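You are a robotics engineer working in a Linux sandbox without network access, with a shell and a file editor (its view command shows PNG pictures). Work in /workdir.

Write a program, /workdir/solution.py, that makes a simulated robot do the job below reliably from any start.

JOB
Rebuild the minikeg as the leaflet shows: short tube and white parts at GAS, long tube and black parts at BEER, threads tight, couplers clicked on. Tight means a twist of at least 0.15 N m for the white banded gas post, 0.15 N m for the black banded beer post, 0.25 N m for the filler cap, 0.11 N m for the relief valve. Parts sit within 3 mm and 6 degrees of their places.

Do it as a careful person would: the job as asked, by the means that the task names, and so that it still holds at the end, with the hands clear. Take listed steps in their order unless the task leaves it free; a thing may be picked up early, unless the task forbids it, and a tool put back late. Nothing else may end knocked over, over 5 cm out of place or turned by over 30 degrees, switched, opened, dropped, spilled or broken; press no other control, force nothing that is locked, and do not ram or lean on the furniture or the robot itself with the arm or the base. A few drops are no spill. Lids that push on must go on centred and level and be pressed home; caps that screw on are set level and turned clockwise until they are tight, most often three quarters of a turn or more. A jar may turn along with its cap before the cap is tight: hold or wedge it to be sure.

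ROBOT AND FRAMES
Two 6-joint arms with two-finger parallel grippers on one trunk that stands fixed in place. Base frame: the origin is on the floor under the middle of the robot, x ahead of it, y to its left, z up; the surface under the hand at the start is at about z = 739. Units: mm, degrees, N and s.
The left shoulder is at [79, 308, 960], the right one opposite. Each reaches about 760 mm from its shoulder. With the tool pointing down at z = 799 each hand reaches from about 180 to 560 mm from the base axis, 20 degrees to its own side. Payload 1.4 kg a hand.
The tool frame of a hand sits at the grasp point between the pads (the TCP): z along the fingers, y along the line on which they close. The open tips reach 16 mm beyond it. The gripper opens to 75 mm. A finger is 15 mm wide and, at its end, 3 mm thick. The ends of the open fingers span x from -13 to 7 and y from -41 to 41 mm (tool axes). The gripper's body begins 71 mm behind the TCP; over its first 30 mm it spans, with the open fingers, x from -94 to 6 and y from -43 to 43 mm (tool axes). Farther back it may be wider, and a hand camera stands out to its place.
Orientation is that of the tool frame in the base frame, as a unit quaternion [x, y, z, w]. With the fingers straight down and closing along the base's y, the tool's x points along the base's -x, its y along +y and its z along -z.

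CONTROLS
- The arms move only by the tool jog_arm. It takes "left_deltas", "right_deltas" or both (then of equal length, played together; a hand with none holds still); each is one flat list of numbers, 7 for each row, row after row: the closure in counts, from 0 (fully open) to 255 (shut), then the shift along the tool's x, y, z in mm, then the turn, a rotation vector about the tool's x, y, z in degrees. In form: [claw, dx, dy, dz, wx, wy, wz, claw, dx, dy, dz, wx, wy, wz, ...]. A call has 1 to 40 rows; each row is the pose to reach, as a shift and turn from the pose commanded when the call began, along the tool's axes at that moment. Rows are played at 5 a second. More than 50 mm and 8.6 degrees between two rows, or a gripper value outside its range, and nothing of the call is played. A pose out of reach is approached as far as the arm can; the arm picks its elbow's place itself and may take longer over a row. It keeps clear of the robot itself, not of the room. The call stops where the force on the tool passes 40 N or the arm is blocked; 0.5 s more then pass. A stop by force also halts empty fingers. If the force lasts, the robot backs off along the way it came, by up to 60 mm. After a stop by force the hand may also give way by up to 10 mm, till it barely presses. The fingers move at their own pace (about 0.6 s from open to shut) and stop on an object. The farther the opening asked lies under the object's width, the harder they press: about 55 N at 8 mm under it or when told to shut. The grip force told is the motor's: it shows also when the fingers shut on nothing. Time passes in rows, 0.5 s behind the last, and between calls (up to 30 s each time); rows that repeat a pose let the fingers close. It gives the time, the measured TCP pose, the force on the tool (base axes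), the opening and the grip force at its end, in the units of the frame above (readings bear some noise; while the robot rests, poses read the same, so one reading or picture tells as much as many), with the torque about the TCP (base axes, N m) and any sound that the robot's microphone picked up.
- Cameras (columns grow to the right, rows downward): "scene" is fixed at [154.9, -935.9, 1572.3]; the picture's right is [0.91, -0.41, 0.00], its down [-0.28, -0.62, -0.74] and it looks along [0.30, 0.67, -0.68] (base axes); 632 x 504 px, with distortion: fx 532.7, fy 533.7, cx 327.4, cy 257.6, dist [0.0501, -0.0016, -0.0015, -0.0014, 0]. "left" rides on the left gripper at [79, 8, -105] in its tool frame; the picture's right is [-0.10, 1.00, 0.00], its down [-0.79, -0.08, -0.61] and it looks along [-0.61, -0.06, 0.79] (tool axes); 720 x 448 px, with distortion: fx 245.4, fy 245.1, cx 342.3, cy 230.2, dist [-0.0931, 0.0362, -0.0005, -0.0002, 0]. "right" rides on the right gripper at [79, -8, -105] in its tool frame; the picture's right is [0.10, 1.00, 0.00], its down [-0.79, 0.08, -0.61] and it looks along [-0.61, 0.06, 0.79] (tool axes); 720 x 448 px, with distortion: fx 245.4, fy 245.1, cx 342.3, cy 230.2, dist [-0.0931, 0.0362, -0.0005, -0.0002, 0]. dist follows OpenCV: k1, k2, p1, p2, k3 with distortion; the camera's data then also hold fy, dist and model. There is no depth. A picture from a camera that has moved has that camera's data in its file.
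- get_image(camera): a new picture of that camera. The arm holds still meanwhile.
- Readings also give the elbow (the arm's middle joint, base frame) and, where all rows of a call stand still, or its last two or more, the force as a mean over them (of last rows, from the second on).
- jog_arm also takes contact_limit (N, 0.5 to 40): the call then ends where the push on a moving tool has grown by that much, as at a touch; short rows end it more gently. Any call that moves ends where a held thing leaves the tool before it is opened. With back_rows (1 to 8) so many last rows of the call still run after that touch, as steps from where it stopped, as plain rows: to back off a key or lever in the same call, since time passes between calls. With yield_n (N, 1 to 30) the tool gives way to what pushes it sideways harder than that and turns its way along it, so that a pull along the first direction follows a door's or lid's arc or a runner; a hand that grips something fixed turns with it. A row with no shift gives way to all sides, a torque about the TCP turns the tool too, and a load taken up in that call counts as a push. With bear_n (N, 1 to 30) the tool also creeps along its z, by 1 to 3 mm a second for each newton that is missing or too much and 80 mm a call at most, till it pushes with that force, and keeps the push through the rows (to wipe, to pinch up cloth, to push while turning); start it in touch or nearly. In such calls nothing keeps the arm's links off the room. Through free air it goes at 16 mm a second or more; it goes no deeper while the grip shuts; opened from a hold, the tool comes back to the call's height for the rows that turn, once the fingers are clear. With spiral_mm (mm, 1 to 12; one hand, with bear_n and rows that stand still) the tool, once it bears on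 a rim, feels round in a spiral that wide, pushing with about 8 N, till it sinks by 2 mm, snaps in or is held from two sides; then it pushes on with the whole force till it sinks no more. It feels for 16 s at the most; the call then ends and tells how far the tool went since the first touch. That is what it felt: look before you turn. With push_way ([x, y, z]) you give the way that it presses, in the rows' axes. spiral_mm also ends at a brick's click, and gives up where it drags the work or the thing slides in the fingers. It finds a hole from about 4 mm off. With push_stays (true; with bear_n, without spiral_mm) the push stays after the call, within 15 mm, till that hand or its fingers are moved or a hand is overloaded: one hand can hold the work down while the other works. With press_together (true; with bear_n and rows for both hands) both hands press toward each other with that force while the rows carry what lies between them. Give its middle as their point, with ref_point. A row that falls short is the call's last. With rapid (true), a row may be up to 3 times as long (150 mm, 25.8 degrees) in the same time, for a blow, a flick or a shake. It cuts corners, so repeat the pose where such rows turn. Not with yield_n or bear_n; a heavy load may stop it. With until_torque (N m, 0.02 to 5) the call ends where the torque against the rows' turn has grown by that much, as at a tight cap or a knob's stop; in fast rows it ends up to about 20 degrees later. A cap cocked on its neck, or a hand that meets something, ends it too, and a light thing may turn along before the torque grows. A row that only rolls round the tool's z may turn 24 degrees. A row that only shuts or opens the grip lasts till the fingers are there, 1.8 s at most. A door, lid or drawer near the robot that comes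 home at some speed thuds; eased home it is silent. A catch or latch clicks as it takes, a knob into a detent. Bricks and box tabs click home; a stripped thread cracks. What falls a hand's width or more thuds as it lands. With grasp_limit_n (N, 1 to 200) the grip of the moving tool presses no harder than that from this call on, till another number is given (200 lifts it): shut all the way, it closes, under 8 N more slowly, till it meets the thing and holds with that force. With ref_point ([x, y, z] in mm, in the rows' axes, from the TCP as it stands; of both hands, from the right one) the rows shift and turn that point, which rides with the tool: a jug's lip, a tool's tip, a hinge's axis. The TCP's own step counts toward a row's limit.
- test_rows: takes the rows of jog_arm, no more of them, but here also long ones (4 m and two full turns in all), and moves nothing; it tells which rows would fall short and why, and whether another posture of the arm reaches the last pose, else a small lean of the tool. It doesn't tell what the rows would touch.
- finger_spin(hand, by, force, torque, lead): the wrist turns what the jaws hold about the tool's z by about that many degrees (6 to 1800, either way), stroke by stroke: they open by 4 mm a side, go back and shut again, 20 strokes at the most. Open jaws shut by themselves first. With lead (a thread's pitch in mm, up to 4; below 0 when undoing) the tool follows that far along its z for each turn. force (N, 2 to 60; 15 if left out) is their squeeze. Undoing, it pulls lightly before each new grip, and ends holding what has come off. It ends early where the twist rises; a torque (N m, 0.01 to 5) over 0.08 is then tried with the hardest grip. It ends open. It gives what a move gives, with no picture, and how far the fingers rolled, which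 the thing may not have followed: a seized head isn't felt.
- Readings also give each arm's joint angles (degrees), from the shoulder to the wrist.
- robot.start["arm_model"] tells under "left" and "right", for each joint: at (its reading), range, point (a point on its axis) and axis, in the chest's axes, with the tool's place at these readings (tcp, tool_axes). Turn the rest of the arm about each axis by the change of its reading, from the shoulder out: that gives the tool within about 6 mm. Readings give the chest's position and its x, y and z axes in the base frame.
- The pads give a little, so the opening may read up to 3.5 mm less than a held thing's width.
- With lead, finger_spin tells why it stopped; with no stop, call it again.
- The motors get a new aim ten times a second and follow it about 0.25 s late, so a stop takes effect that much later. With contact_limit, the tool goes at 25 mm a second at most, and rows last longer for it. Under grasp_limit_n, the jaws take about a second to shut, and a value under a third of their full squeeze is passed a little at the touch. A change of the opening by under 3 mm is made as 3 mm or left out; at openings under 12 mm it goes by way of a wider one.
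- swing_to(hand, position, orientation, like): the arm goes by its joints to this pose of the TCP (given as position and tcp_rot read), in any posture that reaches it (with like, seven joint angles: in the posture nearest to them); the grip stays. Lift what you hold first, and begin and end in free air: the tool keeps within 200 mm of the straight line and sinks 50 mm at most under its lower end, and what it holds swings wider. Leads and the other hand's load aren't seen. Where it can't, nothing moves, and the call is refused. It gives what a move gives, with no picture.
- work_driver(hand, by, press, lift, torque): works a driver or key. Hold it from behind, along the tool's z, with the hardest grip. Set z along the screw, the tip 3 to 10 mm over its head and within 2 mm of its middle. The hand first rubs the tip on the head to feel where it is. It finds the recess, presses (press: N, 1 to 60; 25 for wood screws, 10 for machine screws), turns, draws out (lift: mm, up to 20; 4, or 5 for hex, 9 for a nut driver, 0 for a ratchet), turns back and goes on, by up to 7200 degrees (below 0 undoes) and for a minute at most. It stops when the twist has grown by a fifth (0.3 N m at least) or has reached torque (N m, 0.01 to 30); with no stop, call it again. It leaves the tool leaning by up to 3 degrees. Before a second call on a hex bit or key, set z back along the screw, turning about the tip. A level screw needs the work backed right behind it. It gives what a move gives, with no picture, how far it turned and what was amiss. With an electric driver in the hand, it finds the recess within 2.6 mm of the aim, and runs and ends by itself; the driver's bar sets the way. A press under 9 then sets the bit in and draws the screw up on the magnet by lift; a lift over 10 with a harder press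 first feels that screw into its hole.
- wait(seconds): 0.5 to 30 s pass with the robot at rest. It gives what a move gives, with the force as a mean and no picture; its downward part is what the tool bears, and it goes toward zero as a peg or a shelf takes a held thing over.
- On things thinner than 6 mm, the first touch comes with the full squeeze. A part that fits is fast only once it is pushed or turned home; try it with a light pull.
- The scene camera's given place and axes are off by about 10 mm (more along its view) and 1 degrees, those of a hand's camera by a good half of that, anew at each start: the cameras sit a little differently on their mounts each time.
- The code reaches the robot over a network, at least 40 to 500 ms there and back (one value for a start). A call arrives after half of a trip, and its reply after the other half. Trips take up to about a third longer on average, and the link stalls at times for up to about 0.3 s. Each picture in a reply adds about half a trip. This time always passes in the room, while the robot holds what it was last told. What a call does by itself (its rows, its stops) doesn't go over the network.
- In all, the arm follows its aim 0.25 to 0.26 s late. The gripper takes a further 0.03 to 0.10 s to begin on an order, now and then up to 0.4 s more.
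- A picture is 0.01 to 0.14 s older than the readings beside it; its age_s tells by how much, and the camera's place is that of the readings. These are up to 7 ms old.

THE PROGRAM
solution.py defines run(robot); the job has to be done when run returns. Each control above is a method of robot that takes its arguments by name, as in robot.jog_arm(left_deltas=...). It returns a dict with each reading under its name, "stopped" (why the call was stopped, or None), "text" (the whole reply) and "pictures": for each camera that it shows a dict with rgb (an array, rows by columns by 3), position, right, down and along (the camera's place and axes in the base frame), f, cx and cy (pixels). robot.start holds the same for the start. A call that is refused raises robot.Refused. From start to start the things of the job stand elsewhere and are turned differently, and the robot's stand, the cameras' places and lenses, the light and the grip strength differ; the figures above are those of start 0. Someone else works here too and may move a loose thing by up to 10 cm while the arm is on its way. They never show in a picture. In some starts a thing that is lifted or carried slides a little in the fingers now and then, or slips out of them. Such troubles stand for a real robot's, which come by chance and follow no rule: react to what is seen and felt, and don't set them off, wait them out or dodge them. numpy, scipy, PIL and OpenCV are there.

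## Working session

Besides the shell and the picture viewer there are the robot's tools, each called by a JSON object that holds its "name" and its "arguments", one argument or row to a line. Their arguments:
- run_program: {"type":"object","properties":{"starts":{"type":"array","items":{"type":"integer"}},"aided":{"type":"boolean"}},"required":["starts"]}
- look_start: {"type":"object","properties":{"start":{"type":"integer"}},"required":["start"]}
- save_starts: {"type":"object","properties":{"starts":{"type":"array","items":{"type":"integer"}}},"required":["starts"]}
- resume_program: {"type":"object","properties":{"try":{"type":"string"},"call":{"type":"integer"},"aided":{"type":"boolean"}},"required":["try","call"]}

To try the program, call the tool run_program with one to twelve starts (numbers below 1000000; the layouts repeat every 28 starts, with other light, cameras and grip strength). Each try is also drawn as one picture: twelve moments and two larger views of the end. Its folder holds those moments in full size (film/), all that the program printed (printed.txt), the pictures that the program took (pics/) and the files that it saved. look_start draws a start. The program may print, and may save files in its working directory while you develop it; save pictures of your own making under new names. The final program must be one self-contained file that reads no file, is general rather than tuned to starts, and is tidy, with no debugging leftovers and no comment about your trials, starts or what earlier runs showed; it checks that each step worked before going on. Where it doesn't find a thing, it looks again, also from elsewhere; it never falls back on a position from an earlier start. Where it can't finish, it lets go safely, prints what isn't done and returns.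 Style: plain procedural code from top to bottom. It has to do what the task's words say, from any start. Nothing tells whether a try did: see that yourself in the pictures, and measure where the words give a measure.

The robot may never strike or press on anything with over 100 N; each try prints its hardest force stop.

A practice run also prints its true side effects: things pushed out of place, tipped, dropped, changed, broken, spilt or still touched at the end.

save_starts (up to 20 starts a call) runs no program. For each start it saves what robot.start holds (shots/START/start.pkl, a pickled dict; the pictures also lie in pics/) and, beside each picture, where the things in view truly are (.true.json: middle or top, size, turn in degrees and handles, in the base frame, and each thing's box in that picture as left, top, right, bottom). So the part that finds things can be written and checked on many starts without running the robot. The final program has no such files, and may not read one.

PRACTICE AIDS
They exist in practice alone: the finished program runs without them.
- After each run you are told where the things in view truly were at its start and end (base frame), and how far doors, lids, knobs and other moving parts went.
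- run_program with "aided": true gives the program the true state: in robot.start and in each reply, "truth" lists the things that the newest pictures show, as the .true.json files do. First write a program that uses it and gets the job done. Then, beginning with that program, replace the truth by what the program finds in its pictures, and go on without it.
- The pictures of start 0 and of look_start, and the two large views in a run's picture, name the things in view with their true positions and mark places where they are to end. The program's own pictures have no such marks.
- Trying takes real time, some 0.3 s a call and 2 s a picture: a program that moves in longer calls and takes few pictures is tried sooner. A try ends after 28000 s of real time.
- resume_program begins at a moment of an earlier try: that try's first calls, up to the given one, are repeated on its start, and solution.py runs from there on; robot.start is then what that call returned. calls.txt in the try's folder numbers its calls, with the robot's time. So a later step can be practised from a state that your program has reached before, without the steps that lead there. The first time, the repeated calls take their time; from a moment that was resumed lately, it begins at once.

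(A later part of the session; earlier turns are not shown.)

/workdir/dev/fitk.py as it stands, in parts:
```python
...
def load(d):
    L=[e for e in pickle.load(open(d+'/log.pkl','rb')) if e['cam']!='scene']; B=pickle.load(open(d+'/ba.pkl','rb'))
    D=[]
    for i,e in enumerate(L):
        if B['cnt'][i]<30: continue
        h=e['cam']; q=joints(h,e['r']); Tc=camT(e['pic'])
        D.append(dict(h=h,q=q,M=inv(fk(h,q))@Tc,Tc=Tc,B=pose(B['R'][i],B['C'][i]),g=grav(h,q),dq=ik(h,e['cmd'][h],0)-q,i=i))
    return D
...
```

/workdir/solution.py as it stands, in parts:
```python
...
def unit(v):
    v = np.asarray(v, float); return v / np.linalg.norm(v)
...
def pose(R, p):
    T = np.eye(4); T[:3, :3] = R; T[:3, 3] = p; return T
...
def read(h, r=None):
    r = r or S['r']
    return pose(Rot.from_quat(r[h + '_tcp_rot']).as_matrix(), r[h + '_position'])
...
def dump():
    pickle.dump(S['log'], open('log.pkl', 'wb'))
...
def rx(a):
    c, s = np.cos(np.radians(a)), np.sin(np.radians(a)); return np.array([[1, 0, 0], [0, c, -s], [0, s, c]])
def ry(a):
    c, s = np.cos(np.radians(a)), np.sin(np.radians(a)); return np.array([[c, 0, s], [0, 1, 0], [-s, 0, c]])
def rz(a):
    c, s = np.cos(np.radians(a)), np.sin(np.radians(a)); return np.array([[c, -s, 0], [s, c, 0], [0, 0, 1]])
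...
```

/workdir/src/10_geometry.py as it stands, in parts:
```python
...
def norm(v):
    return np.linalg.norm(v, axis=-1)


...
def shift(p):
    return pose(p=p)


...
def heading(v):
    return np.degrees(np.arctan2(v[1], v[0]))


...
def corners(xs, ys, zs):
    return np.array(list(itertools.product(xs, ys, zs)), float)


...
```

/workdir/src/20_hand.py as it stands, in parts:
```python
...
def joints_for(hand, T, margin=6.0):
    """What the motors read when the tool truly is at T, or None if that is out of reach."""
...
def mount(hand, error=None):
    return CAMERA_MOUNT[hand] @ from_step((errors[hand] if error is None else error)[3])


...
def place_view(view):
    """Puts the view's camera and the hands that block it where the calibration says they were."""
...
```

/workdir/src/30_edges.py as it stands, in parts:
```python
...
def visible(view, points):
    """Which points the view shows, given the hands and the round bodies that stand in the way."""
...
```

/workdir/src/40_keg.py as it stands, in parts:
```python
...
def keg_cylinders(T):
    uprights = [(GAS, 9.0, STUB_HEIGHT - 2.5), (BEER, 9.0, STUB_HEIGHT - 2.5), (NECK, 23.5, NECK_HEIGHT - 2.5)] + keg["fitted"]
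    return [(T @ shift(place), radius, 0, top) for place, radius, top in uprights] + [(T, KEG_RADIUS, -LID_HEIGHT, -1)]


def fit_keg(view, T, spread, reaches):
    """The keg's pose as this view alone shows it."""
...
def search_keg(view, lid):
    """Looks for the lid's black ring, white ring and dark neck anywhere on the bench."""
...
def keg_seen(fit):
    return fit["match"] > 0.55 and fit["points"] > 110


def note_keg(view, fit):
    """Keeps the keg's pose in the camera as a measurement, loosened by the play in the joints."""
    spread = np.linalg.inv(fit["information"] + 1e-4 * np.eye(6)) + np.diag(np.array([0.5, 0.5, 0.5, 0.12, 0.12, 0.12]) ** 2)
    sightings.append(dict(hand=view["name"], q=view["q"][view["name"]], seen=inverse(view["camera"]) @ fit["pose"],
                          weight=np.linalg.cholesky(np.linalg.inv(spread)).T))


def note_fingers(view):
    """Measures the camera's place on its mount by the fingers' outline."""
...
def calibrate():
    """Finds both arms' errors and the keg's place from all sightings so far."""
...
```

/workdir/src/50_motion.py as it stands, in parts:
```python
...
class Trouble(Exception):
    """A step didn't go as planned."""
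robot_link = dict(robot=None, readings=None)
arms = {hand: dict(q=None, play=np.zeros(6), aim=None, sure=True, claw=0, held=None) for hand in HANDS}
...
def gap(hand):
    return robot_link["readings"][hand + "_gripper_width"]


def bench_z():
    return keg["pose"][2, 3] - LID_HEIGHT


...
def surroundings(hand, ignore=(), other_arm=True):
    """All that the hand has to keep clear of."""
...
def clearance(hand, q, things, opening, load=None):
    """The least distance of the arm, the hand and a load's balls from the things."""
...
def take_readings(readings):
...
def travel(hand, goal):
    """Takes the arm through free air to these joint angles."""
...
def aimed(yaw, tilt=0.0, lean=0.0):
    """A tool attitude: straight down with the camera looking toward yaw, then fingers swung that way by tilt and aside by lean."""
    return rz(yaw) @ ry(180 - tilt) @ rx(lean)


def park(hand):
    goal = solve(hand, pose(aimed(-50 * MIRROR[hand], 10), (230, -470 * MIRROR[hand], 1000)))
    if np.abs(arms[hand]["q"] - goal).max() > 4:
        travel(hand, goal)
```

```bash
cd /workdir && cat src/50_motion.py dev/off.py dev/mont.py
```

```text
# ---------------------------------------------------------------- keeping clear of things

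class Trouble(Exception):
    """A step didn't go as planned."""


robot_link = dict(robot=None, readings=None)
arms = {hand: dict(q=None, play=np.zeros(6), aim=None, sure=True, claw=0, held=None) for hand in HANDS}
# Things to keep clear of, by name: a pose and half sizes, (radius, height) of a cylinder or (x, y, z) of a box.
obstacles = {"platform": (shift((-60, 0, 862)), (190, 430, 33)), "trunk": (shift((-60, 0, 1200)), (110, 400)),
             "bench": (shift((500, 0, 650)), (900, 1500, 100))}


def surface_points(piece, spacing):
    hull = ConvexHull(piece)
    weights = np.array([(a, b, 24 - a - b) for a in range(25) for b in range(25 - a)]) / 24
    points = np.vstack([piece[hull.vertices]] + [weights @ piece[face] for face in hull.simplices])
    first = np.unique(np.floor(points / spacing), axis=0, return_index=True)[1]
    return np.vstack([piece[hull.vertices], points[first]])


HAND_POINTS = np.vstack([np.c_[points, np.full(len(points), side)] for side, piece in HAND_PIECES
                         for points in [surface_points(piece, 6 if piece[:, 2].max() > 0 else 16)]])


def tool(hand):
    return tool_at(hand, arms[hand]["q"] + arms[hand]["play"])


def gap(hand):
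    return robot_link["readings"][hand + "_gripper_width"]


def bench_z():
    return keg["pose"][2, 3] - LID_HEIGHT


def arm_balls(hand, q):
    """Rows of middle and radius that cover an arm as far as its wrist."""
    _, points, axes = chain(hand, q)
    middles = np.vstack([np.linspace(points[1], points[2], 7)[1:], np.linspace(points[2], points[3], 7), points[4], points[4] - 55 * axes[4]])
    return np.c_[middles, np.r_[np.full(6, 45), np.full(7, 58), 42, 42]]


def hand_points(T, opening):
    return apply(T, HAND_POINTS[:, :3] + np.outer(HAND_POINTS[:, 3], Y * opening / 2))


def distance_to(obstacle, points):
    T, half = obstacle
    local = np.abs((points - T[:3, 3]) @ T[:3, :3])
    excess = (local if len(half) == 3 else np.c_[np.hypot(local[:, 0], local[:, 1]), local[:, 2]]) - half
    return norm(np.maximum(excess, 0)) + np.minimum(excess.max(1), 0)


def surroundings(hand, ignore=(), other_arm=True):
    """All that the hand has to keep clear of."""
    things = [obstacle for name, obstacle in obstacles.items() if name not in ignore]
    things += [(shift(ARM_BASE[side] - 20 * Z), (55, 55)) for side in HANDS if side != hand]
    if keg["pose"] is not None:
        things += [(T @ shift(Z * (low + high + 3) / 2), (radius, (high + 3 - low) / 2)) for T, radius, low, high in keg_cylinders(keg["pose"])]
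    return things + arm_shapes(OTHER[hand], arms[OTHER[hand]]["q"]) if other_arm else things


def arm_shapes(hand, q):
    T, held = tool_at(hand, q), arms[hand]["held"]
    shapes = [(shift(ball[:3]), (ball[3], ball[3])) for ball in arm_balls(hand, q)]
    for side, piece in HAND_PIECES:
        shapes.append((T @ shift((piece.max(0) + piece.min(0) + Y * side * gap(hand)) / 2), np.ptp(piece, axis=0) / 2))
    return shapes + ([bounds(held["kind"], T @ held["grip"])] if held else [])


def clearance(hand, q, things, opening, load=None):
    """The least distance of the arm, the hand and a load's balls from the things."""
    T, arm = tool_at(hand, q), arm_balls(hand, q)
    groups = [np.c_[hand_points(T, opening), np.zeros(len(HAND_POINTS))], arm[3:]]
    if load is not None:
        groups.append(np.c_[apply(T, load[:, :3]), load[:, 3]])
    own = np.vstack([arm[:5], np.r_[ARM_BASE[hand] - 20 * Z, 65]])
    least = min(60.0, (norm(groups[0][::4, None, :3] - own[:, :3]) - own[:, 3]).min())
    middles, sizes = np.array([T[:3, 3] for T, _ in things]), np.array([sum(h * h for h in half) ** 0.5 for _, half in things])
    for balls in groups:
        middle = balls[:, :3].mean(0)
        far = norm(middles - middle) - sizes - (norm(balls[:, :3] - middle) + balls[:, 3]).max()
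        for k in np.argsort(far):
            if far[k] < least:
                least = min(least, (distance_to(things[k], balls[:, :3]) - balls[:, 3]).min())
    return least


def plan_way(hand, goal):
    """Corner points in joint space of a free way to the goal."""
    start, held = arms[hand]["q"], arms[hand]["held"]
    things, load = surroundings(hand), balls_of(held["kind"], held["grip"]) if held else None
    ends = [(forward(hand, q)[:3, 3], clearance(hand, q, things, gap(hand), load) - 2) for q in (start, goal)]

    def free(q):
        place = forward(hand, q)[:3, 3]
        needed = min([25.0] + [room + 0.15 * norm(place - end) for end, room in ends])
        return clearance(hand, q, things, gap(hand), load) > needed

    def length(way):
        return np.abs(np.diff(way, axis=0)) @ [8, 8, 6, 4, 3, 2]

    for boldness in np.r_[0, np.linspace(0.1, 1.5, 400)]:
        way = [start, goal]
        for share in sorted(RANDOM.beta(0.5, 0.5, 2), reverse=True) if boldness else ():
            lift = RANDOM.uniform(0, 30) * np.array([0, -1, 0, 0.7, 0, 0]) + RANDOM.uniform(0, 30) * np.array([0, 0, -1, 0.7, 0, 0])
            via = start + share * (goal - start) + boldness * (lift + boldness * RANDOM.normal(0, [8, 6, 12, 15, 15, 15]))
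            way.insert(1, np.clip(via, JOINT_MIN + 5, JOINT_MAX - 5))
        steps = [q for a, b, size in zip(way, way[1:], length(way)) for q in np.linspace(a, b, int(size / 30) + 2)[1:]]
        if all(free(steps[k]) for k in RANDOM.permutation(len(steps))):
            return way
    raise Trouble("no free way for the %s arm" % hand)


# ---------------------------------------------------------------- moving

# How far each joint trails its aim through friction, and how far the link trails the motor, in degrees.
FRICTION = np.array([0.22, 0.65, 0.6, 0.48, 0.42, 0.35])
PLAY = np.array([0.14, 0.06, 0.0, 0.0, 0.06, 0.04])


def take_readings(readings):
    robot_link["readings"] = readings
    for hand, arm in arms.items():
        q = read_joints(hand, readings)
        if arm["q"] is None:
            arm["aim"] = q
        else:
            arm["play"] = np.clip(arm["play"] - 0.5 * (q - arm["q"]), -PLAY, PLAY)
        arm["q"] = q
    return readings


def call(control, **arguments):
    robot = robot_link["robot"]
    try:
        return take_readings(getattr(robot, control)(**arguments))
    except robot.Refused as refusal:
        raise Trouble("refused: %s" % refusal)


def look(name):
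    picture = robot_link["robot"].get_image(camera=name)["pictures"][name]
    view = make_view(name, picture, {hand: arms[hand]["q"] + arms[hand]["play"] for hand in HANDS}, {hand: gap(hand) for hand in HANDS})
    view["cylinders"] = [] if keg["pose"] is None else keg_cylinders(keg["pose"])
    return view


def lose_aim(hand):
    """The robot has changed the arm's aim by itself; it lies near where the arm is."""
    arms[hand].update(aim=arms[hand]["q"], sure=False)


def send(hand, aims, **options):
    """Plays joint aims as rows, with more rows put between those that lie too far apart."""
    arm = arms[hand]
    rows, last = [], arm["aim"]
    limits = np.array([48, 8.3]) * (3 if options.get("rapid") else 1)
    for aim in aims:
        step = to_step(inverse(forward(hand, last)) @ forward(hand, aim))
        rows += list(np.linspace(last, aim, int(max(norm(step.reshape(2, 3)) / limits)) + 2)[1:])
        last = aim
    for first in range(0, len(rows), 40):
        back = inverse(forward(hand, arm["aim"]))
        deltas = np.ravel([np.r_[arm["claw"], to_step(back @ forward(hand, q))] for q in rows[first:first + 40]])
        reply = call("jog_arm", **{hand + "_deltas": deltas.tolist()}, **options)
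        arm["aim"] = rows[first:first + 40][-1]
        if reply["stopped"] or "bear_n" in options:
            lose_aim(hand)
            break
    return reply


def follow(hand, path, free=True, **options):
    """Leads the joints along a path, aiming ahead of each by its friction."""
    arm = arms[hand]
    lead, aims = arm["aim"] - arm["q"], []
    for before, q in zip([arm["q"]] + list(path), path):
        pace = np.tanh(np.abs(q - before) / 0.12)
        lead = (1 - pace) * 0.7 * lead + pace * np.sign(q - before) * FRICTION
        aims.append(q + lead)
    reply = send(hand, aims + aims[-1:], **options)
    if free and not reply["stopped"]:
        surprise = arm["q"] + lead - arm["aim"]
        arm["aim"] = arm["aim"] + surprise - np.clip((0.8 if arm["sure"] else 0.3) * surprise, -1.5 * FRICTION, 1.5 * FRICTION)
        arm["sure"] = True
    return reply


def eased(count):
    """Shares of a way, in steps of at most 1 / count, that begin and end slowly."""
    n = int(np.ceil(count + 1.5))
    steps = np.minimum(1, np.minimum(np.arange(1, n + 1) / 2, np.arange(n, 0, -1) / 3))
    return np.cumsum(steps) / steps.sum()


def travel(hand, goal):
    """Takes the arm through free air to these joint angles."""
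    for _ in range(3):
        way = plan_way(hand, goal)
        fine = np.vstack([np.linspace(a, b, 12) for a, b in zip(way, way[1:])])
        poses = [forward(hand, q) for q in fine]
        steps = np.array([norm(to_step(inverse(a) @ b).reshape(2, 3)) for a, b in zip(poses, poses[1:])])
        rows = np.r_[0, np.cumsum((steps / ([40, 12] if arms[hand]["held"] else [55, 18])).max(1))]
        path = np.array([np.interp(eased(rows[-1]) * rows[-1], rows, joint) for joint in fine.T]).T
        reply = follow(hand, path, rapid=True)
        if reply["stopped"]:
            raise Trouble("stopped on the way: %s" % reply["stopped"])
        if np.abs(arms[hand]["q"] - goal).max() < 4:
            return
    raise Trouble("the %s arm doesn't get there" % hand)


def straight(hand, A, B, speed=60.0, margin=2.0):
    """Joint angles row by row along the straight way between two tool poses, or None."""
    step = to_step(inverse(A) @ B)
    path = [joints_for(hand, A @ from_step(step * share), margin) for share in eased(max(norm(step[:3]) * 5 / speed, norm(step[3:]) / 7))]
    return None if any(q is None for q in path) else path


def glide(hand, T, speed=60.0, **options):
    """Moves the tool straight to T."""
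    path = straight(hand, tool(hand), T, speed)
    if path is None:
        raise Trouble("out of reach for the %s arm" % hand)
    play = np.clip(arms[hand]["play"] - 0.5 * (path[-1] - arms[hand]["q"]), -PLAY, PLAY)
    return follow(hand, [q - play for q in path], **options)


def settle(hand, point, target, tolerance=0.5, tries=8):
    """Nudges shoulder and wrist till a point that rides with the tool is over the target."""
    arm, used = arms[hand], [1, 3, 4]
    for attempt in range(tries + 1):
        here = apply(tool(hand), point)
        miss = target - here
        if attempt == tries or norm(miss * [1, 1, 0.3]) < tolerance * (1 + 0.1 * attempt):
            return norm(miss[:2])
        _, points, axes = chain(hand, arm["q"])
        J = np.radians(np.cross(axes, here - points)).T[:, used] * [[1], [1], [0.3]]
        change = np.zeros(6)
        change[used] = np.linalg.solve(J.T @ J + np.diag([1.5, 0.2, 0.2]), J.T @ (miss * [1, 1, 0.3]))
        lead = arm["aim"] - arm["q"]
        ahead = np.sign(change) * np.maximum(np.sign(change) * lead, 0.55 * FRICTION)
        aim = arm["q"] + np.where(np.abs(change) > 0.06, ahead + 0.8 * change, 0.7 * lead)
        send(hand, [aim, aim])


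def set_jaws(hand, opening, **options):
    arms[hand]["claw"] = float(np.clip(255 * (1 - opening / 75), 0, 255))
    return send(hand, [arms[hand]["aim"]], **options)


def aimed(yaw, tilt=0.0, lean=0.0):
    """A tool attitude: straight down with the camera looking toward yaw, then fingers swung that way by tilt and aside by lean."""
    return rz(yaw) @ ry(180 - tilt) @ rx(lean)


def park(hand):
    goal = solve(hand, pose(aimed(-50 * MIRROR[hand], 10), (230, -470 * MIRROR[hand], 1000)))
    if np.abs(arms[hand]["q"] - goal).max() > 4:
        travel(hand, goal)

import glob,pickle,sys,time,json,os
sys.path.insert(0,'/workdir/dev')
for _f in sorted(glob.glob('/workdir/src/*.py')): exec(compile(open(_f).read(),_f,'exec'))
from mont import mont
np.set_printoptions(precision=2,suppress=True,linewidth=170)
def overlay(view,sets,centre=None,half=60,scale=4,gamma=1):
    im=view['rgb'][...,::-1]
    im=(255*(np.clip(im,0,255)/255)**gamma).astype(np.uint8)
    if centre is None: u0=v0=0
    else:
        c=pixels(view,centre); u0,v0=int(np.clip(c[0],0,im.shape[1]))-half,int(np.clip(c[1],0,im.shape[0]))-half
        im=cv2.copyMakeBorder(im,half,half,half,half,0)[v0+half:v0+3*half,u0+half:u0+3*half]
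    im=cv2.resize(im,None,fx=scale,fy=scale,interpolation=cv2.INTER_CUBIC)
    for P,col in zip(sets,[(0,255,0),(0,0,255),(255,255,0),(255,0,255)]*9):
        for u,v in np.clip((pixels(view,P)-[u0,v0]+.5)*scale-.5,-99,9999): cv2.circle(im,(int(round(u)),int(round(v))),0 if scale<2 else 1,col,-1)
    return im[::-1,::-1].copy() if view['name']!='scene' else im
def start_truth(s):
    th={}
    for c in ('scene','left','right'):
        for t in json.load(open(f'/workdir/shots/{s}/pics/000_{c}.true.json'))['things']: th[t['name'],tuple(t['centre'])]=t
    return list(th.values())
import sys, cv2, numpy as np
def mont(files, out, cols=2, scale=1, rot180=False, crop=None):
    ims=[]
    for f in files:
        im=cv2.imread(f) if isinstance(f,str) else f
        if crop: im=im[crop[1]:crop[3],crop[0]:crop[2]]
        if rot180: im=im[::-1,::-1]
        im=cv2.resize(im,None,fx=scale,fy=scale,interpolation=cv2.INTER_CUBIC if scale>=1 else cv2.INTER_AREA)
        if isinstance(f,str): cv2.putText(im,f.split('/')[-1][:-4],(3,14),0,0.45,(0,255,255),1)
        ims.append(im)
    H=max(i.shape[0] for i in ims);W=max(i.shape[1] for i in ims)
    ims=[cv2.copyMakeBorder(i,0,H-i.shape[0],0,W-i.shape[1],0) for i in ims]
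    while len(ims)%cols: ims.append(np.zeros_like(ims[0]))
    cv2.imwrite(out,np.vstack([np.hstack(ims[i:i+cols]) for i in range(0,len(ims),cols)]))
if __name__=='__main__':
    import argparse
    a=argparse.ArgumentParser(); a.add_argument('files',nargs='+'); a.add_argument('-c',type=int,default=2); a.add_argument('-s',type=float,default=1); a.add_argument('-r',action='store_true'); a.add_argument('-k',type=int,nargs=4); a.add_argument('-o',default='/workdir/tmp/a.png')
    a=a.parse_args(); mont(a.files,a.o,a.c,a.s,a.r,a.k)
```

View /workdir/start0/pics/000_scene.png

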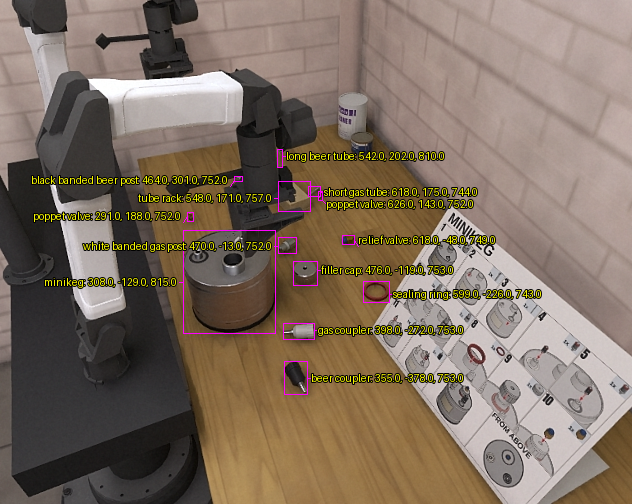

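```bash
cd /workdir && cat dev/lib0.py dev/e2.py dev/e3.py && ls runs/005_start7/pics | head -80 && cat start0/pics/000_scene.json && cat shots/0/pics/000_scene.true.json | head -60
```

```text
import numpy as np, cv2, time, pickle, json, os
from scipy.spatial.transform import Rotation as Rot
np.set_printoptions(precision=2, suppress=True, linewidth=160)
S = {}
def unit(v):
    v = np.asarray(v, float); return v / np.linalg.norm(v)
def rot(axis, deg):
    return Rot.from_rotvec(unit(axis) * np.radians(deg)).as_matrix()
def pose(R, p):
    T = np.eye(4); T[:3, :3] = R; T[:3, 3] = p; return T
def inv(T):
    return pose(T[:3, :3].T, -T[:3, :3].T @ T[:3, 3])
def rv(R):
    return np.degrees(Rot.from_matrix(R).as_rotvec())
def read(h, r=None):
    r = r or S['r']
    return pose(Rot.from_quat(r[h + '_tcp_rot']).as_matrix(), r[h + '_position'])
DOWN = np.diag([-1., 1, -1])
def tool(yaw=0, tilt=0):
    """yaw: heading in which the camera looks; tilt>0: fingers swing toward that heading (camera goes down)"""
    return rot([0, 0, 1], yaw) @ rot([0, 1, 0], -tilt) @ DOWN
def init(robot):
    S['robot'] = robot; S['r'] = robot.start
    S['cmd'] = {h: read(h) for h in ('left', 'right')}
    S['claw'] = {'left': 0, 'right': 0}
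    S['log'] = []
def call(name, **kw):
    r = getattr(S['robot'], name)(**kw)
    if 'left_position' in r: S['r'] = r
    return r
def rows_to(h, T, step=35, astep=7.5, T0=None):
    C = S['cmd'][h]; A = C if T0 is None else T0
    D = inv(A) @ T
    w = rv(D[:3, :3])
    n = int(max(1, np.ceil(np.linalg.norm(D[:3, 3]) / step), np.ceil(np.linalg.norm(w) / astep)))
    return [A @ pose(Rot.from_rotvec(np.radians(w) * (i / n)).as_matrix(), D[:3, 3] * i / n) for i in range(1, n + 1)]
def play(h, Ts, claw=None, **kw):
    if claw is not None: S['claw'][h] = claw
    r = None
    for k in range(0, len(Ts), 40):
        part = Ts[k:k + 40]; Ci = inv(S['cmd'][h]); flat = []
        for T in part:
            D = Ci @ T
            flat += [float(S['claw'][h])] + [float(x) for x in D[:3, 3]] + [float(x) for x in rv(D[:3, :3])]
        r = call('jog_arm', **{h + '_deltas': flat}, **kw)
        S['cmd'][h] = part[-1]
        if r['stopped']:
            print('STOP', r['stopped']); S['cmd'][h] = read(h); break
    return r
def move(h, T, claw=None, step=35, astep=7.5, hold=0, **kw):
    return play(h, rows_to(h, T, step, astep) + [T] * hold, claw, **kw)
def err(h):
    M = read(h); C = S['cmd'][h]
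    return np.r_[M[:3, 3] - C[:3, 3], rv(M[:3, :3] @ C[:3, :3].T)]
def snap(cam, tag=''):
    r = call('get_image', camera=cam)
    S['log'].append((tag, cam, r))
    return r
def dump():
    pickle.dump(S['log'], open('log.pkl', 'wb'))
CAMP = {'left': np.array([79, 8, -105.]), 'right': np.array([79, -8, -105.])}
SIDE = {'left': -1, 'right': 1}
BASE = {'left': np.array([60, 300, 960.]), 'right': np.array([60, -300, 960.])}
L0, L1, L2, BEND, L3, WX, WZ = 20., 264., 252.24, 13.76, 74., 44., 166.4
QLO = np.array([-140, -88, 2, -88, -88, -118.]); QHI = np.array([140, 118, 175, 88, 88, 118.])
X, Y, Z = np.eye(3)
def joints(h, r=None):
    q = (r or S['r'])[h + '_joint angles']; s = SIDE[h]
    return np.array([s * q[0], q[1], q[3], q[4], s * (q[5] - 90), s * q[6]])
def rx(a):
    c, s = np.cos(np.radians(a)), np.sin(np.radians(a)); return np.array([[1, 0, 0], [0, c, -s], [0, s, c]])
def ry(a):
    c, s = np.cos(np.radians(a)), np.sin(np.radians(a)); return np.array([[c, 0, s], [0, 1, 0], [-s, 0, c]])
def rz(a):
    c, s = np.cos(np.radians(a)), np.sin(np.radians(a)); return np.array([[c, -s, 0], [s, c, 0], [0, 0, 1]])
def chain(h, q):
    R1 = rz(q[0]); p1 = BASE[h] + R1[:, 0] * L0
    p2 = p1 + (R1 @ ry(q[1]))[:, 2] * L1
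    p3 = p2 + (R1 @ ry(q[1] + q[2] - BEND))[:, 2] * L2
    R4 = R1 @ ry(q[1] + q[2] + q[3]); p4 = p3 + R4[:, 2] * L3
    R = R4 @ rx(q[4]) @ rz(q[5])
    return pose(R, p4 + R @ [WX, 0, WZ]), np.array([BASE[h], p1, p2, p3, p4, p4]), np.array([Z, R1[:, 1], R1[:, 1], R1[:, 1], R4[:, 0], R[:, 2]])
def fk(h, q):
    return chain(h, q)[0]
def ik(h, T, margin=3):
    R = T[:3, :3]; w = T[:3, 3] - R @ [WX, 0, WZ] - BASE[h]
    q1 = np.degrees(np.arctan2(w[1], w[0])); A = rz(-q1) @ R; z = A[:, 2]
    pitch = np.degrees(np.arctan2(z[0], z[2])) % 360
    q5 = np.degrees(np.arcsin(np.clip(-z[1], -1, 1)))
    B = (ry(pitch) @ rx(q5)).T @ A; q6 = np.degrees(np.arctan2(B[1, 0], B[0, 0]))
    a = np.hypot(w[0], w[1]) - L0 - L3 * np.sin(np.radians(pitch)); b = w[2] - L3 * np.cos(np.radians(pitch))
    c = (a * a + b * b - L1 * L1 - L2 * L2) / (2 * L1 * L2)
    if abs(c) > 1: return None
    e = np.arccos(c); q2 = np.degrees(np.arctan2(a, b) - np.arctan2(L2 * np.sin(e), L1 + L2 * np.cos(e)))
    q3 = np.degrees(e) + BEND
    q = np.array([q1, q2, q3, pitch - q2 - q3, q5, q6])
    return q if np.all(q > QLO + margin) and np.all(q < QHI - margin) else None
def jmove(h, T, claw=None, hold=0, **kw):
    q0 = ik(h, S['cmd'][h], -5); q1 = ik(h, T, 0)
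    if q1 is None: print('unreachable', T[:3, 3]); return None
    n = 1
    while True:
        Ts = [fk(h, q0 + (q1 - q0) * i / n) for i in range(n + 1)]
        D = [inv(a) @ b for a, b in zip(Ts, Ts[1:])]
        if max(max(np.linalg.norm(d[:3, 3]) / 40, np.linalg.norm(rv(d[:3, :3])) / 8) for d in D) < 1: break
        n += 1
    return play(h, Ts[1:] + [T] * hold, claw, **kw)
def truth(name, r=None):
    return [t for t in (r or S['robot'].start)['truth'] if t['name'] == name]
def snap(cam, tag=''):
    r = call('get_image', camera=cam)
    S['log'].append(dict(tag=tag, cam=cam, pic=r['pictures'][cam], truth=r.get('truth'), r={k: v for k, v in S['r'].items() if k not in ('pictures', 'text', 'truth')}, cmd={k: v.copy() for k, v in S['cmd'].items()}))
    return r
def jac(h, q, p=None):
    T, P, A = chain(h, q); p = T[:3, 3] if p is None else p
    return np.r_[np.cross(A, p - P).T * np.pi / 180, A.T]
def qread(h, r=None):
    r = r or S['r']; q = joints(h, r); T, P, A = chain(h, q); M = read(h, r); J = jac(h, q)
    res = np.r_[(M[:3, 3] - T[:3, 3]) / .05, rv(M[:3, :3] @ T[:3, :3].T) / .05, np.zeros(6)]
    return q + np.linalg.lstsq(np.r_[J / .05, np.eye(6) / .04], res, rcond=None)[0]
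def qplay(h, qs, claw=None, **kw):
    return play(h, [fk(h, q) for q in qs], claw, **kw)
def run(robot):
    init(robot)
    for h in ('left','right'):
        print(h, fk(h,joints(h))[:3,3]-read(h)[:3,3], ik(h,read(h))-joints(h))
    zt=737
    def side(h,p,yaw,tilt=42,ahead=55,up=50):
        R=tool(yaw,tilt); d=rz(yaw)[:,0]
        T=pose(R,np.r_[p[:2],zt+up]+d*ahead)
        U=T.copy(); U[2,3]=980
        print(p, ik(h,T), ik(h,U))
        if ik(h,T) is None or ik(h,U) is None: return
        jmove(h,U); r=move(h,T); print(err(h)); snap(h); move(h,U)
    side('right',np.array([528,-57]),10)
    side('right',np.array([466,-261]),-10,ahead=30,up=60)
    side('right',np.array([329,-464]),-60,ahead=30,up=60,tilt=35)
    jmove('right',pose(tool(0,0),[300,-400,1000]))
    side('left',np.array([558,132]),-35,ahead=50,up=70)
    side('left',np.array([235,33]),-90,ahead=50,up=50,tilt=40)
    jmove('left',pose(tool(0,0),[300,300,1000]))
    h='right'
    for yaw,tilt,p in ((30,0,[330,-110,930]),(35,20,[370,-80,920]),(60,35,[360,-40,920]),(80,40,[330,-50,915])):
        jmove(h,pose(tool(yaw,tilt),p)); print(err(h)); snap(h)
    dump()
def run(robot):
    init(robot)
    k=np.array(truth('minikeg')[0]['centre'])+[0,0,60]
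    rng=np.random.default_rng(1)
    park={'left':pose(tool(40,0),[270,480,1000]),'right':pose(tool(-40,0),[270,-480,1000])}
    for h in park: jmove(h,park[h])
    for h in ('left','right'):
        P=[]
        while len(P)<26:
            d=k-BASE[h]; y0=np.degrees(np.arctan2(d[1],d[0]))
            R=tool(y0+rng.uniform(-110,110),rng.uniform(-30,40))@rx(rng.uniform(-25,25))
            p=k+[rng.uniform(-150,120),rng.uniform(-220,220),rng.uniform(60,130)]
            T=pose(R,p); c=p+R@CAMP[h]; al=R@[-.61,0,.79]; v=R.T@unit(k-c)
            ang=np.degrees(np.arctan2(-v[0],v[2]))
            if ik(h,T,8) is None or not (8<ang<30) or abs(v[1])>0.6: continue
            b=p+R@[-94,0,-71]
            if min(b[2],c[2])<k[2]+75 or max(b[0],c[0],p[0])>k[0]+170: continue
            P.append(T)
        P.sort(key=lambda T: ik(h,T)[5])
        P=P[::2]+P[1::2][::-1]
        for T in P:
            r=jmove(h,T,hold=1); snap(h)
        jmove(h,park[h])
    dump()
000_left.json
000_left.png
000_right.json
000_right.png
000_scene.json
000_scene.png
003_right.json
003_right.png
008_right.json
008_right.png
013_right.json
013_right.png
020_left.json
020_left.png
025_left.json
025_left.png
030_right.json
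030_right.png
032_right.json
032_right.png
035_right.json
035_right.png
037_right.json
037_right.png
{"position": [154.9, -935.9, 1572.3], "right": [0.9109, -0.4127, 0.0], "down": [-0.2795, -0.617, -0.7357], "along": [0.3036, 0.6701, -0.6773], "f": 532.7, "cx": 327.4, "cy": 257.6, "fy": 533.7, "dist": [0.0501, -0.0016, -0.0015, -0.0014, 0], "model": "radial", "age_s": 0.108}{"time_s": 0.0, "things": [{"name": "minikeg", "centre": [308.0, -129.0, 815.0], "size": [174.0, 171.0, 152.0], "yaw": -174.0, "tilt": 0, "foot_top_z": [739.0, 891.0], "box": [183, 230, 275, 333]}, {"name": "short gas tube", "centre": [618.0, 175.0, 744.0], "size": [14.0, 14.0, 52.0], "yaw": 110.0, "tilt": 87, "foot_top_z": [734.0, 754.0], "box": [308, 186, 320, 196]}, {"name": "poppet valve", "centre": [291.0, 188.0, 752.0], "size": [11.0, 11.0, 27.0], "yaw": -104.0, "tilt": 0, "foot_top_z": [739.0, 766.0], "box": [187, 212, 193, 221]}, {"name": "long beer tube", "centre": [542.0, 202.0, 810.0], "size": [14.0, 14.0, 130.0], "yaw": -81.0, "tilt": 0, "foot_top_z": [745.0, 875.0], "box": [277, 149, 282, 167]}, {"name": "poppet valve", "centre": [626.0, 143.0, 752.0], "size": [11.0, 11.0, 27.0], "yaw": 164.0, "tilt": 0, "foot_top_z": [739.0, 766.0], "box": [318, 191, 322, 200]}, {"name": "sealing ring", "centre": [599.0, -226.0, 743.0], "size": [55.0, 54.0, 8.0], "yaw": 83.0, "tilt": 0, "foot_top_z": [739.0, 747.0], "box": [363, 281, 389, 302]}, {"name": "white banded gas post", "centre": [470.0, -13.0, 752.0], "size": [26.0, 26.0, 41.0], "yaw": -159.0, "tilt": 90, "foot_top_z": [739.0, 764.0], "box": [278, 237, 296, 253]}, {"name": "gas coupler", "centre": [398.0, -272.0, 753.0], "size": [30.0, 30.0, 60.0], "yaw": 159.0, "tilt": 94, "foot_top_z": [736.0, 770.0], "box": [283, 323, 314, 339]}, {"name": "black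 banded beer post", "centre": [464.0, 301.0, 752.0], "size": [26.0, 26.0, 41.0], "yaw": -51.0, "tilt": 90, "foot_top_z": [739.0, 764.0], "box": [234, 176, 242, 181]}, {"name": "beer coupler", "centre": [355.0, -378.0, 753.0], "size": [30.0, 30.0, 60.0], "yaw": -87.0, "tilt": 94, "foot_top_z": [736.0, 770.0], "box": [284, 361, 307, 394]}, {"name": "filler cap", "centre": [476.0, -119.0, 753.0], "size": [54.0, 53.0, 28.0], "yaw": -103.0, "tilt": 0, "foot_top_z": [739.0, 767.0], "box": [293, 261, 317, 285]}, {"name": "relief valve", "centre": [618.0, -48.0, 749.0], "size": [21.0, 20.0, 30.0], "yaw": -91.0, "tilt": 90, "foot_top_z": [739.0, 759.0], "box": [342, 235, 354, 244]}, {"name": "parts block", "centre": [424.0, 135.0, 748.0], "size": [140.0, 50.0, 18.0], "yaw": -93.0, "tilt": 0, "foot_top_z": [739.0, 757.0]}, {"name": "tube rack", "centre": [548.0, 171.0, 757.0], "size": [120.0, 60.0, 36.0], "yaw": -81.0, "tilt": 0, "foot_top_z": [739.0, 775.0], "box": [278, 181, 310, 211]}]}
```

```bash
cd /workdir && python3 dev/mont.py runs/005_start7/pics/{003,008,013}_right.png runs/005_start7/pics/{020,025}_left.png runs/005_start7/pics/035_right.png -c 2 -r -s 1.2
```

```text
(no output)
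```

View /workdir/tmp/a.png

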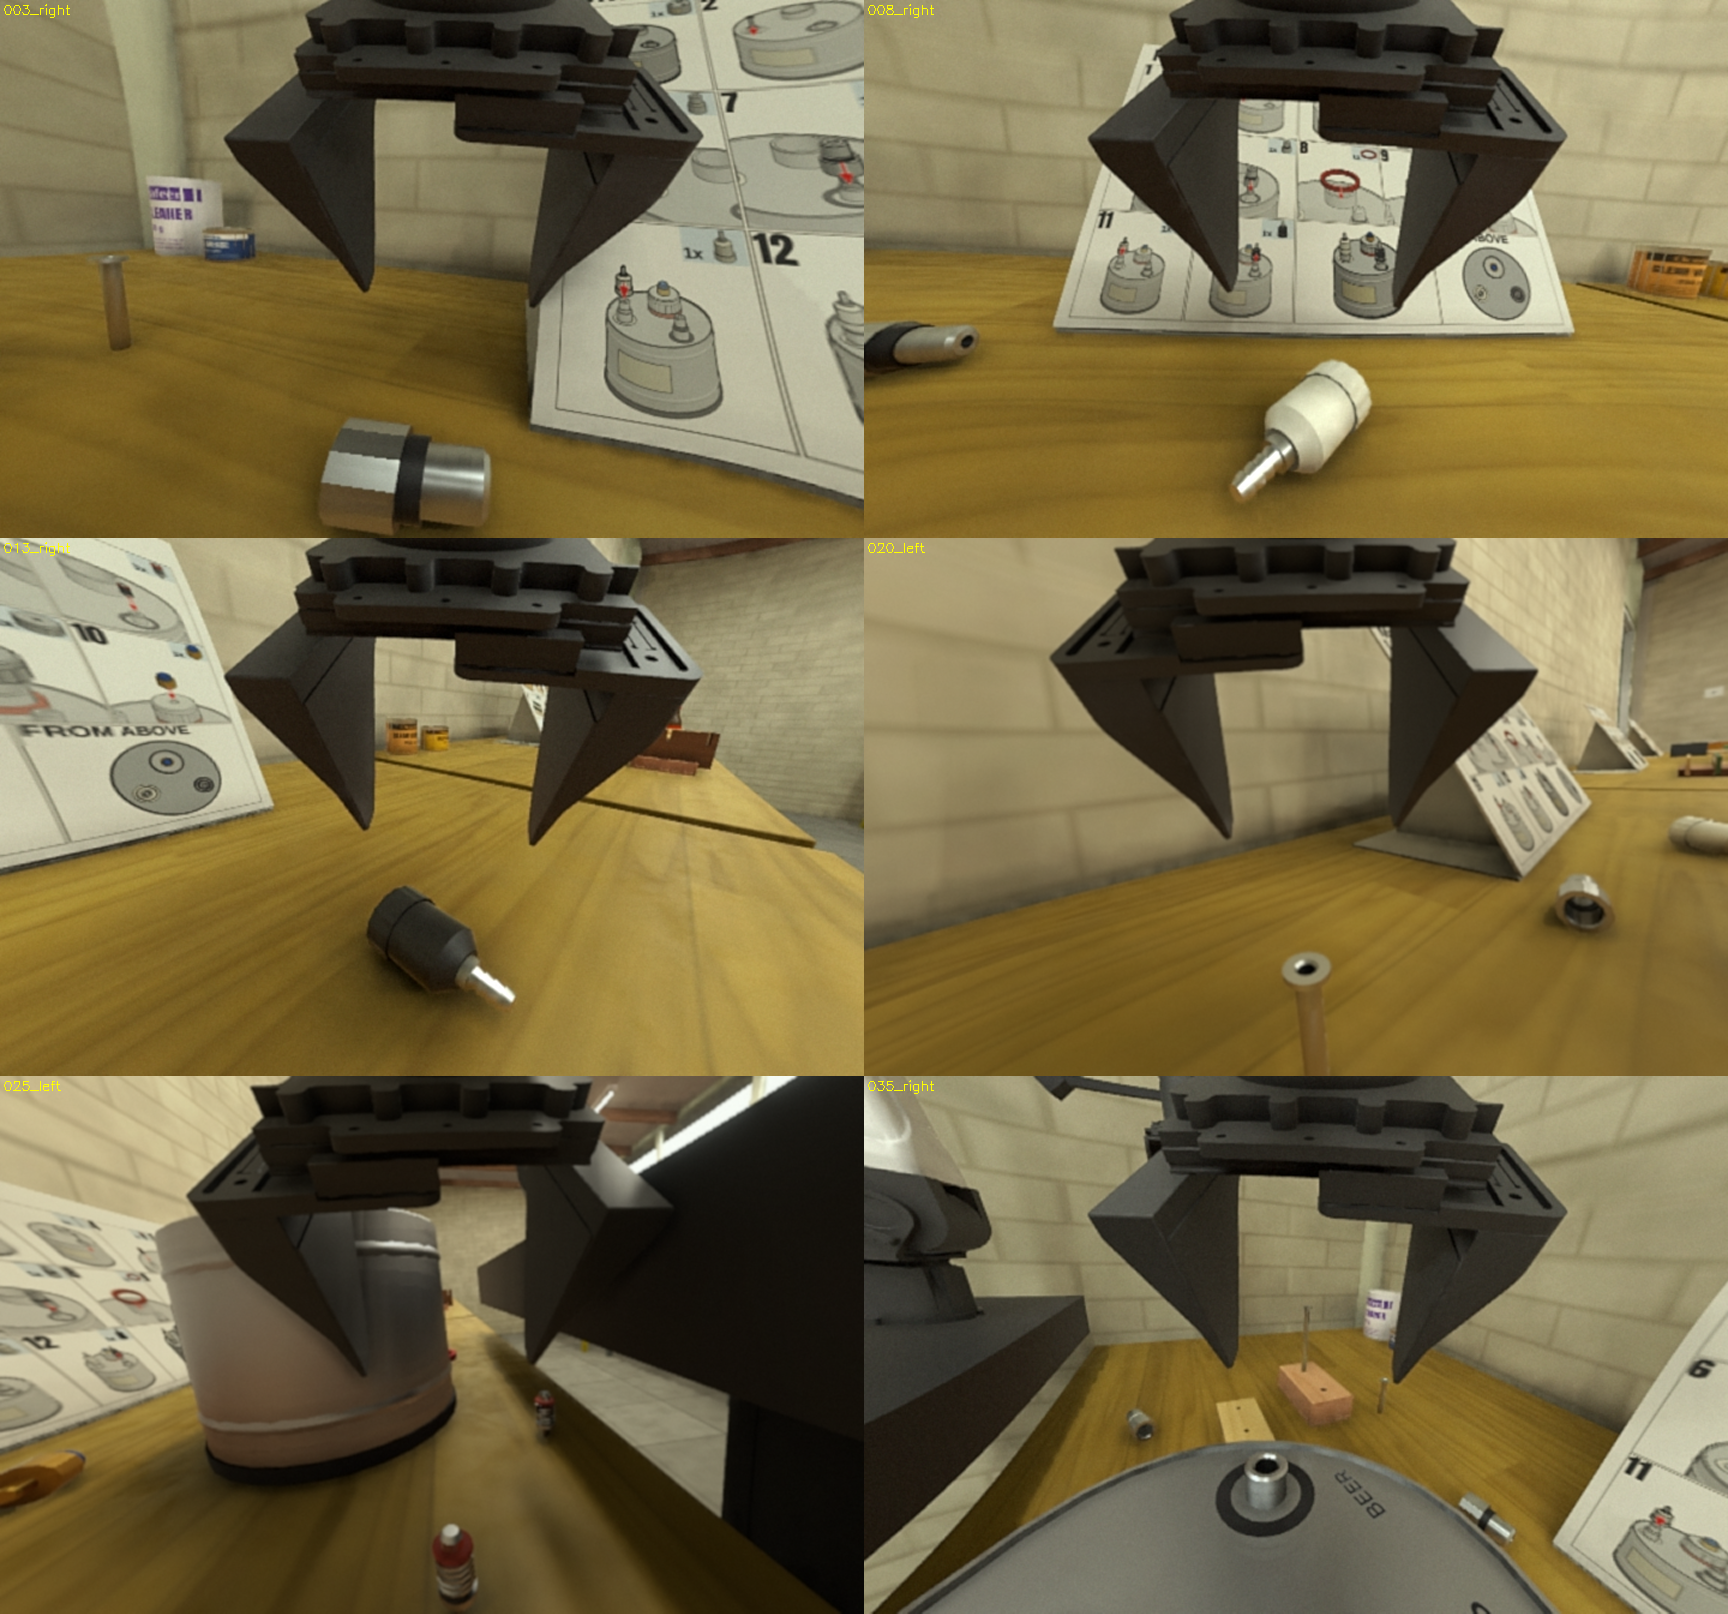

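```bash
cd /workdir && python3 - <<'E'
import re
p='src/50_motion.py'; s=open(p).read()
a=s.index('obstacles = {'); b=s.index('def surface_points')
s=s[:a]+'''obstacles = {"platform": (shift((20, 0, 860)), (135, 480, 40)), "trunk": (shift((-60, 0, 1200)), (110, 400)),
             "bench": (shift((500, 0, 650)), (900, 1500, 100)),
             "unseen": (shift((500, 0, 790)), (900, 1500, 100)), "far unseen": (shift((900, 0, 900)), (300, 1500, 600))}


'''+s[b:]
open(p,'w').write(s)
E
cat > src/60_survey.py <<'E'

# ---------------------------------------------------------------- looking round

NOMINAL_BENCH = 739.0
first_views = {}


def viewpoints(hand, target, distances, count, tilts=(-25, 45), room=30):
    """Free postures from which the hand's camera shows the target clear of its own fingers."""
    things, found = surroundings(hand), []
    for _ in range(100 * count):
        R = aimed(heading(target - ARM_BASE[hand]) + RANDOM.uniform(-110, 110), RANDOM.uniform(*tilts), RANDOM.uniform(-25, 25))
        sight = R @ ry(-RANDOM.uniform(10, 22)) @ rx(RANDOM.uniform(-25, 25))[:, 2]
        q = joints_for(hand, pose(R, target - RANDOM.uniform(*distances) * sight - R @ mount(hand)[:3, 3]), 10)
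        if q is not None and clearance(hand, q, things, 75) > room:
            found.append(q)
            if len(found) == count:
                break
    return found


def imagined(hand, q):
    """The view that the hand would have in that posture."""
    view = dict(first_views[hand], q={hand: q, OTHER[hand]: arms[OTHER[hand]]["q"]}, gap={side: gap(side) for side in HANDS})
    return dict(place_view(view), cylinders=keg_cylinders(keg["pose"]))


def find_keg(views):
    """Finds the keg in these views, or else by looking from other places."""
    lid = NOMINAL_BENCH + LID_HEIGHT if keg["pose"] is None else keg["pose"][2, 3]
    for attempt in range(12):
        for view in views:
            fit = search_keg(view, lid)
            if keg_seen(fit):
                return pose(rz(heading(fit["pose"][:3, 0])), np.r_[fit["pose"][:2, 3], lid])
        hand = HANDS[attempt % 2]
        park(OTHER[hand])
        for q in viewpoints(hand, np.array([RANDOM.uniform(250, 500), RANDOM.uniform(-200, 100), lid]), (280, 380), 1):
            travel(hand, q)
        views = [look(hand), look("scene")]
    raise Trouble("the keg isn't to be seen")


def sight_keg(view):
    """Adds what a view shows of the keg to the calibration."""
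    fit = fit_keg(view, keg["pose"], [15, 15, 15, 4, 4, 4], (20, 8, 3, 2))
    if not keg_seen(fit):
        fit = fit_keg(view, search_keg(view, keg["pose"][2, 3])["pose"], [15, 15, 15, 4, 4, 4], (3, 2))
    if keg_seen(fit):
        note_keg(view, fit)
        calibrate()
    return keg_seen(fit)


def calibrate_hand(hand):
    """Looks at the keg in postures that differ as much as they can."""
    park(OTHER[hand])
    views, visited, good = [], [arms[hand]["q"]], 0
    for _ in range(14):
        choices = viewpoints(hand, keg["pose"][:3, 3], (190, 300), 40)
        visited.append(max(choices, key=lambda q: norm((q - visited) * [2, 1, 1, 1, 1.5, 0.5]).min() - 0.1 * np.abs(q - visited[-1]).max()))
        travel(hand, visited[-1])
        views.append(look(hand))
        if len(views) < 5:
            note_fingers(views[-1])
        good += sight_keg(views[-1])
        if good == 7:
            return views
    raise Trouble("the %s camera doesn't make out the keg" % hand)


def coverage(view, points):
    """How well the view shows each point of the bench, from 0 to 1."""
    way = view["camera"][:3, 3] - points
    return visible(view, points) * np.clip((520 - norm(way)) / 200, 0, 1) * np.clip(unit(way)[:, 2] * 4 - 1.6, 0, 1)


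def sweep(hand, views):
    """Adds views till this hand's half of the bench has been seen well."""
    points = corners(np.arange(180, 760, 40), -MIRROR[hand] * np.arange(-40, 560, 40) - 60, [bench_z() + 10])
    points = points[norm(points[:, :2] - keg["pose"][:2, 3]) > KEG_RADIUS + 15]
    lacking = 2.0 - sum(coverage(place_view(view), points) for view in views)
    choices = [q for point in points[RANDOM.permutation(len(points))[:120]] for q in viewpoints(hand, point, (280, 420), 1)]
    shown = np.array([coverage(imagined(hand, q), points) for q in choices])
    chosen = []
    while len(chosen) < 8:
        gain = (np.maximum(lacking, 0) ** 2 - np.maximum(lacking - shown, 0) ** 2).sum(1)
        if gain.max() < 6:
            break
        chosen.append(choices[gain.argmax()])
        lacking = lacking - shown[gain.argmax()]
    while chosen:
        travel(hand, chosen.pop(np.abs(np.array(chosen) - arms[hand]["q"]).max(1).argmin()))
        views.append(look(hand))


def look_round(robot):
    """Calibrates both arms against the keg and gives views of the whole bench."""
    robot_link["robot"] = robot
    take_readings(robot.start)
    for name in HANDS + ("scene",):
        first_views[name] = look(name)
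    for hand in HANDS:
        note_fingers(first_views[hand])
    keg["pose"] = find_keg([first_views[name] for name in ("scene",) + HANDS])
    views = []
    for hand in HANDS:
        views += calibrate_hand(hand)
        sweep(hand, views)
    return [dict(place_view(view), cylinders=keg_cylinders(keg["pose"])) for view in views]
E
cat > dev/harness.py <<'E'

# ================= dev harness
import pickle, time, os, traceback, copy
np.set_printoptions(precision=2, suppress=True, linewidth=170)
LOG = dict(views=[], calls=[], notes=[], n=0)
class Proxy:
    def __init__(s, robot): s.r = robot; s.start = robot.start; s.Refused = robot.Refused
    def __getattr__(s, name):
        def f(**kw):
            LOG['n'] += 1
            r = getattr(s.r, name)(**kw)
            if r.get('truth'): LOG['truth'] = r['truth']
            LOG['calls'].append(dict(n=LOG['n'], name=name, kw={k: (v if 'deltas' not in k else len(v) // 7) for k, v in kw.items()}, r={k: v for k, v in r.items() if k != 'pictures'}, aim={h: arms[h]['aim'] for h in HANDS}))
            return r
        return f
_look = look
def look(name):
    v = _look(name)
    v['n'] = LOG['n']; v['truth'] = LOG.get('truth')
    LOG['views'].append(dict({k: x for k, x in v.items() if k not in ('rgb', 'hulls')}, errors=copy.deepcopy(errors), keg=copy.deepcopy(keg), held={h: copy.deepcopy(arms[h]['held']) for h in HANDS}))
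    return v
def note(*a):
    t = '%4d %6.1f ' % (LOG['n'], robot_link['readings']['clock']) + ' '.join(('%.2f' % x) if isinstance(x, float) else str(x) for x in a)
    open('notes.txt', 'a').write(t + '\n')
STATE = ('errors', 'keg', 'sightings', 'arms', 'obstacles', 'parts', 'progress', 'first_views')
def checkpoint(tag):
    st = {k: globals()[k] for k in STATE if k in globals()}
    st['first_views'] = {k: dict(v, rgb=np.zeros(v['rgb'].shape[:2] + (0,))) for k, v in first_views.items()}
    pickle.dump((LOG['n'], st), open('ck_%s.pkl' % tag, 'wb')); note('CHECKPOINT', tag)
    pickle.dump(LOG, open('log.pkl', 'wb'))
def restore(path, robot=None):
    n, st = pickle.load(open(path, 'rb'))
    for k, v in st.items():
        g = globals()[k]; g.clear(); (g.update if isinstance(g, dict) else g.extend)(v)
    LOG['n'] = n
    if robot is not None:
        robot_link['robot'] = robot
        robot_link['readings'] = [c['r'] for c in pickle.load(open(os.path.dirname(path) + '/log.pkl', 'rb'))['calls'] if c['n'] <= n and 'clock' in c['r']][-1]
def run(robot):
    t0 = time.process_time(); t1 = time.time()
    try:
        main(Proxy(robot))
    except Exception:
        print(traceback.format_exc()[-1500:])
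    checkpoint('end')
    print('cpu %.0f real %.0f calls %d' % (time.process_time() - t0, time.time() - t1, LOG['n']))
E
cat > dev/mk.sh <<'E'
#!/bin/bash
# usage: mk.sh main.py
cd /workdir; cat src/*.py dev/harness.py $1 > solution.py; python3 -m py_compile solution.py && wc -l solution.py
E
chmod +x dev/mk.sh
cat > dev/m1.py <<'E'
def main(robot):
    views=look_round(robot)
    print(len(views),'views; keg',keg['pose'][:3,3])
    for h in HANDS: park(h)
    look('scene')
E
dev/mk.sh dev/m1.py
```

```text
941 solution.py
```

{"name": "run_program", "arguments": {
  "starts": [0],
  "aided": true
}}

```text
start 0: the program ran to its end; ended at 89 s after 63 calls; force stops 0; side effects: none; picture: runs/011_start0/film.png
truly, at the start (base frame, mm): minikeg middle [308.0, -129.0, 815.0], turned -174.0 degrees; short gas tube middle [618.0, 175.0, 744.0], turned 110.0 degrees; poppet valve middle [291.0, 188.0, 752.0], turned -104.0 degrees; long beer tube middle [542.0, 202.0, 810.0], turned -81.0 degrees; poppet valve middle [626.0, 143.0, 752.0], turned 164.0 degrees; sealing ring middle [599.0, -226.0, 743.0], turned 83.0 degrees; white banded gas post middle [470.0, -13.0, 752.0], turned -159.0 degrees; gas coupler middle [398.0, -272.0, 753.0], turned 159.0 degrees; black banded beer post middle [464.0, 301.0, 752.0], turned -51.0 degrees; beer coupler middle [355.0, -378.0, 753.0], turned -87.0 degrees; filler cap middle [476.0, -119.0, 753.0], turned -103.0 degrees; relief valve middle [618.0, -48.0, 749.0], turned -91.0 degrees; parts block middle [424.0, 135.0, 748.0], turned -93.0 degrees; tube rack middle [548.0, 171.0, 757.0], turned -81.0 degrees
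truly, at the end (base frame, mm): minikeg middle [308.0, -129.0, 815.0], turned -174.0 degrees; short gas tube middle [618.0, 175.0, 744.0], turned 110.0 degrees; long beer tube middle [542.0, 202.0, 810.0], turned -81.0 degrees; poppet valve middle [626.0, 143.0, 752.0], turned 164.0 degrees; sealing ring middle [599.0, -226.0, 743.0], turned 83.0 degrees; white banded gas post middle [470.0, -13.0, 752.0], turned -159.0 degrees; gas coupler middle [398.0, -272.0, 753.0], turned 159.0 degrees; black banded beer post middle [464.0, 301.0, 752.0], turned -51.0 degrees; beer coupler middle [355.0, -378.0, 753.0], turned -87.0 degrees; filler cap middle [476.0, -119.0, 753.0], turned -103.0 degrees; relief valve middle [618.0, -48.0, 749.0], turned -91.0 degrees; leaflet middle [645.0, -525.0, 872.0], turned -86.0 degrees
28 views; keg [ 304.45 -130.25  872.49]
cpu 6 real 94 calls 63
```

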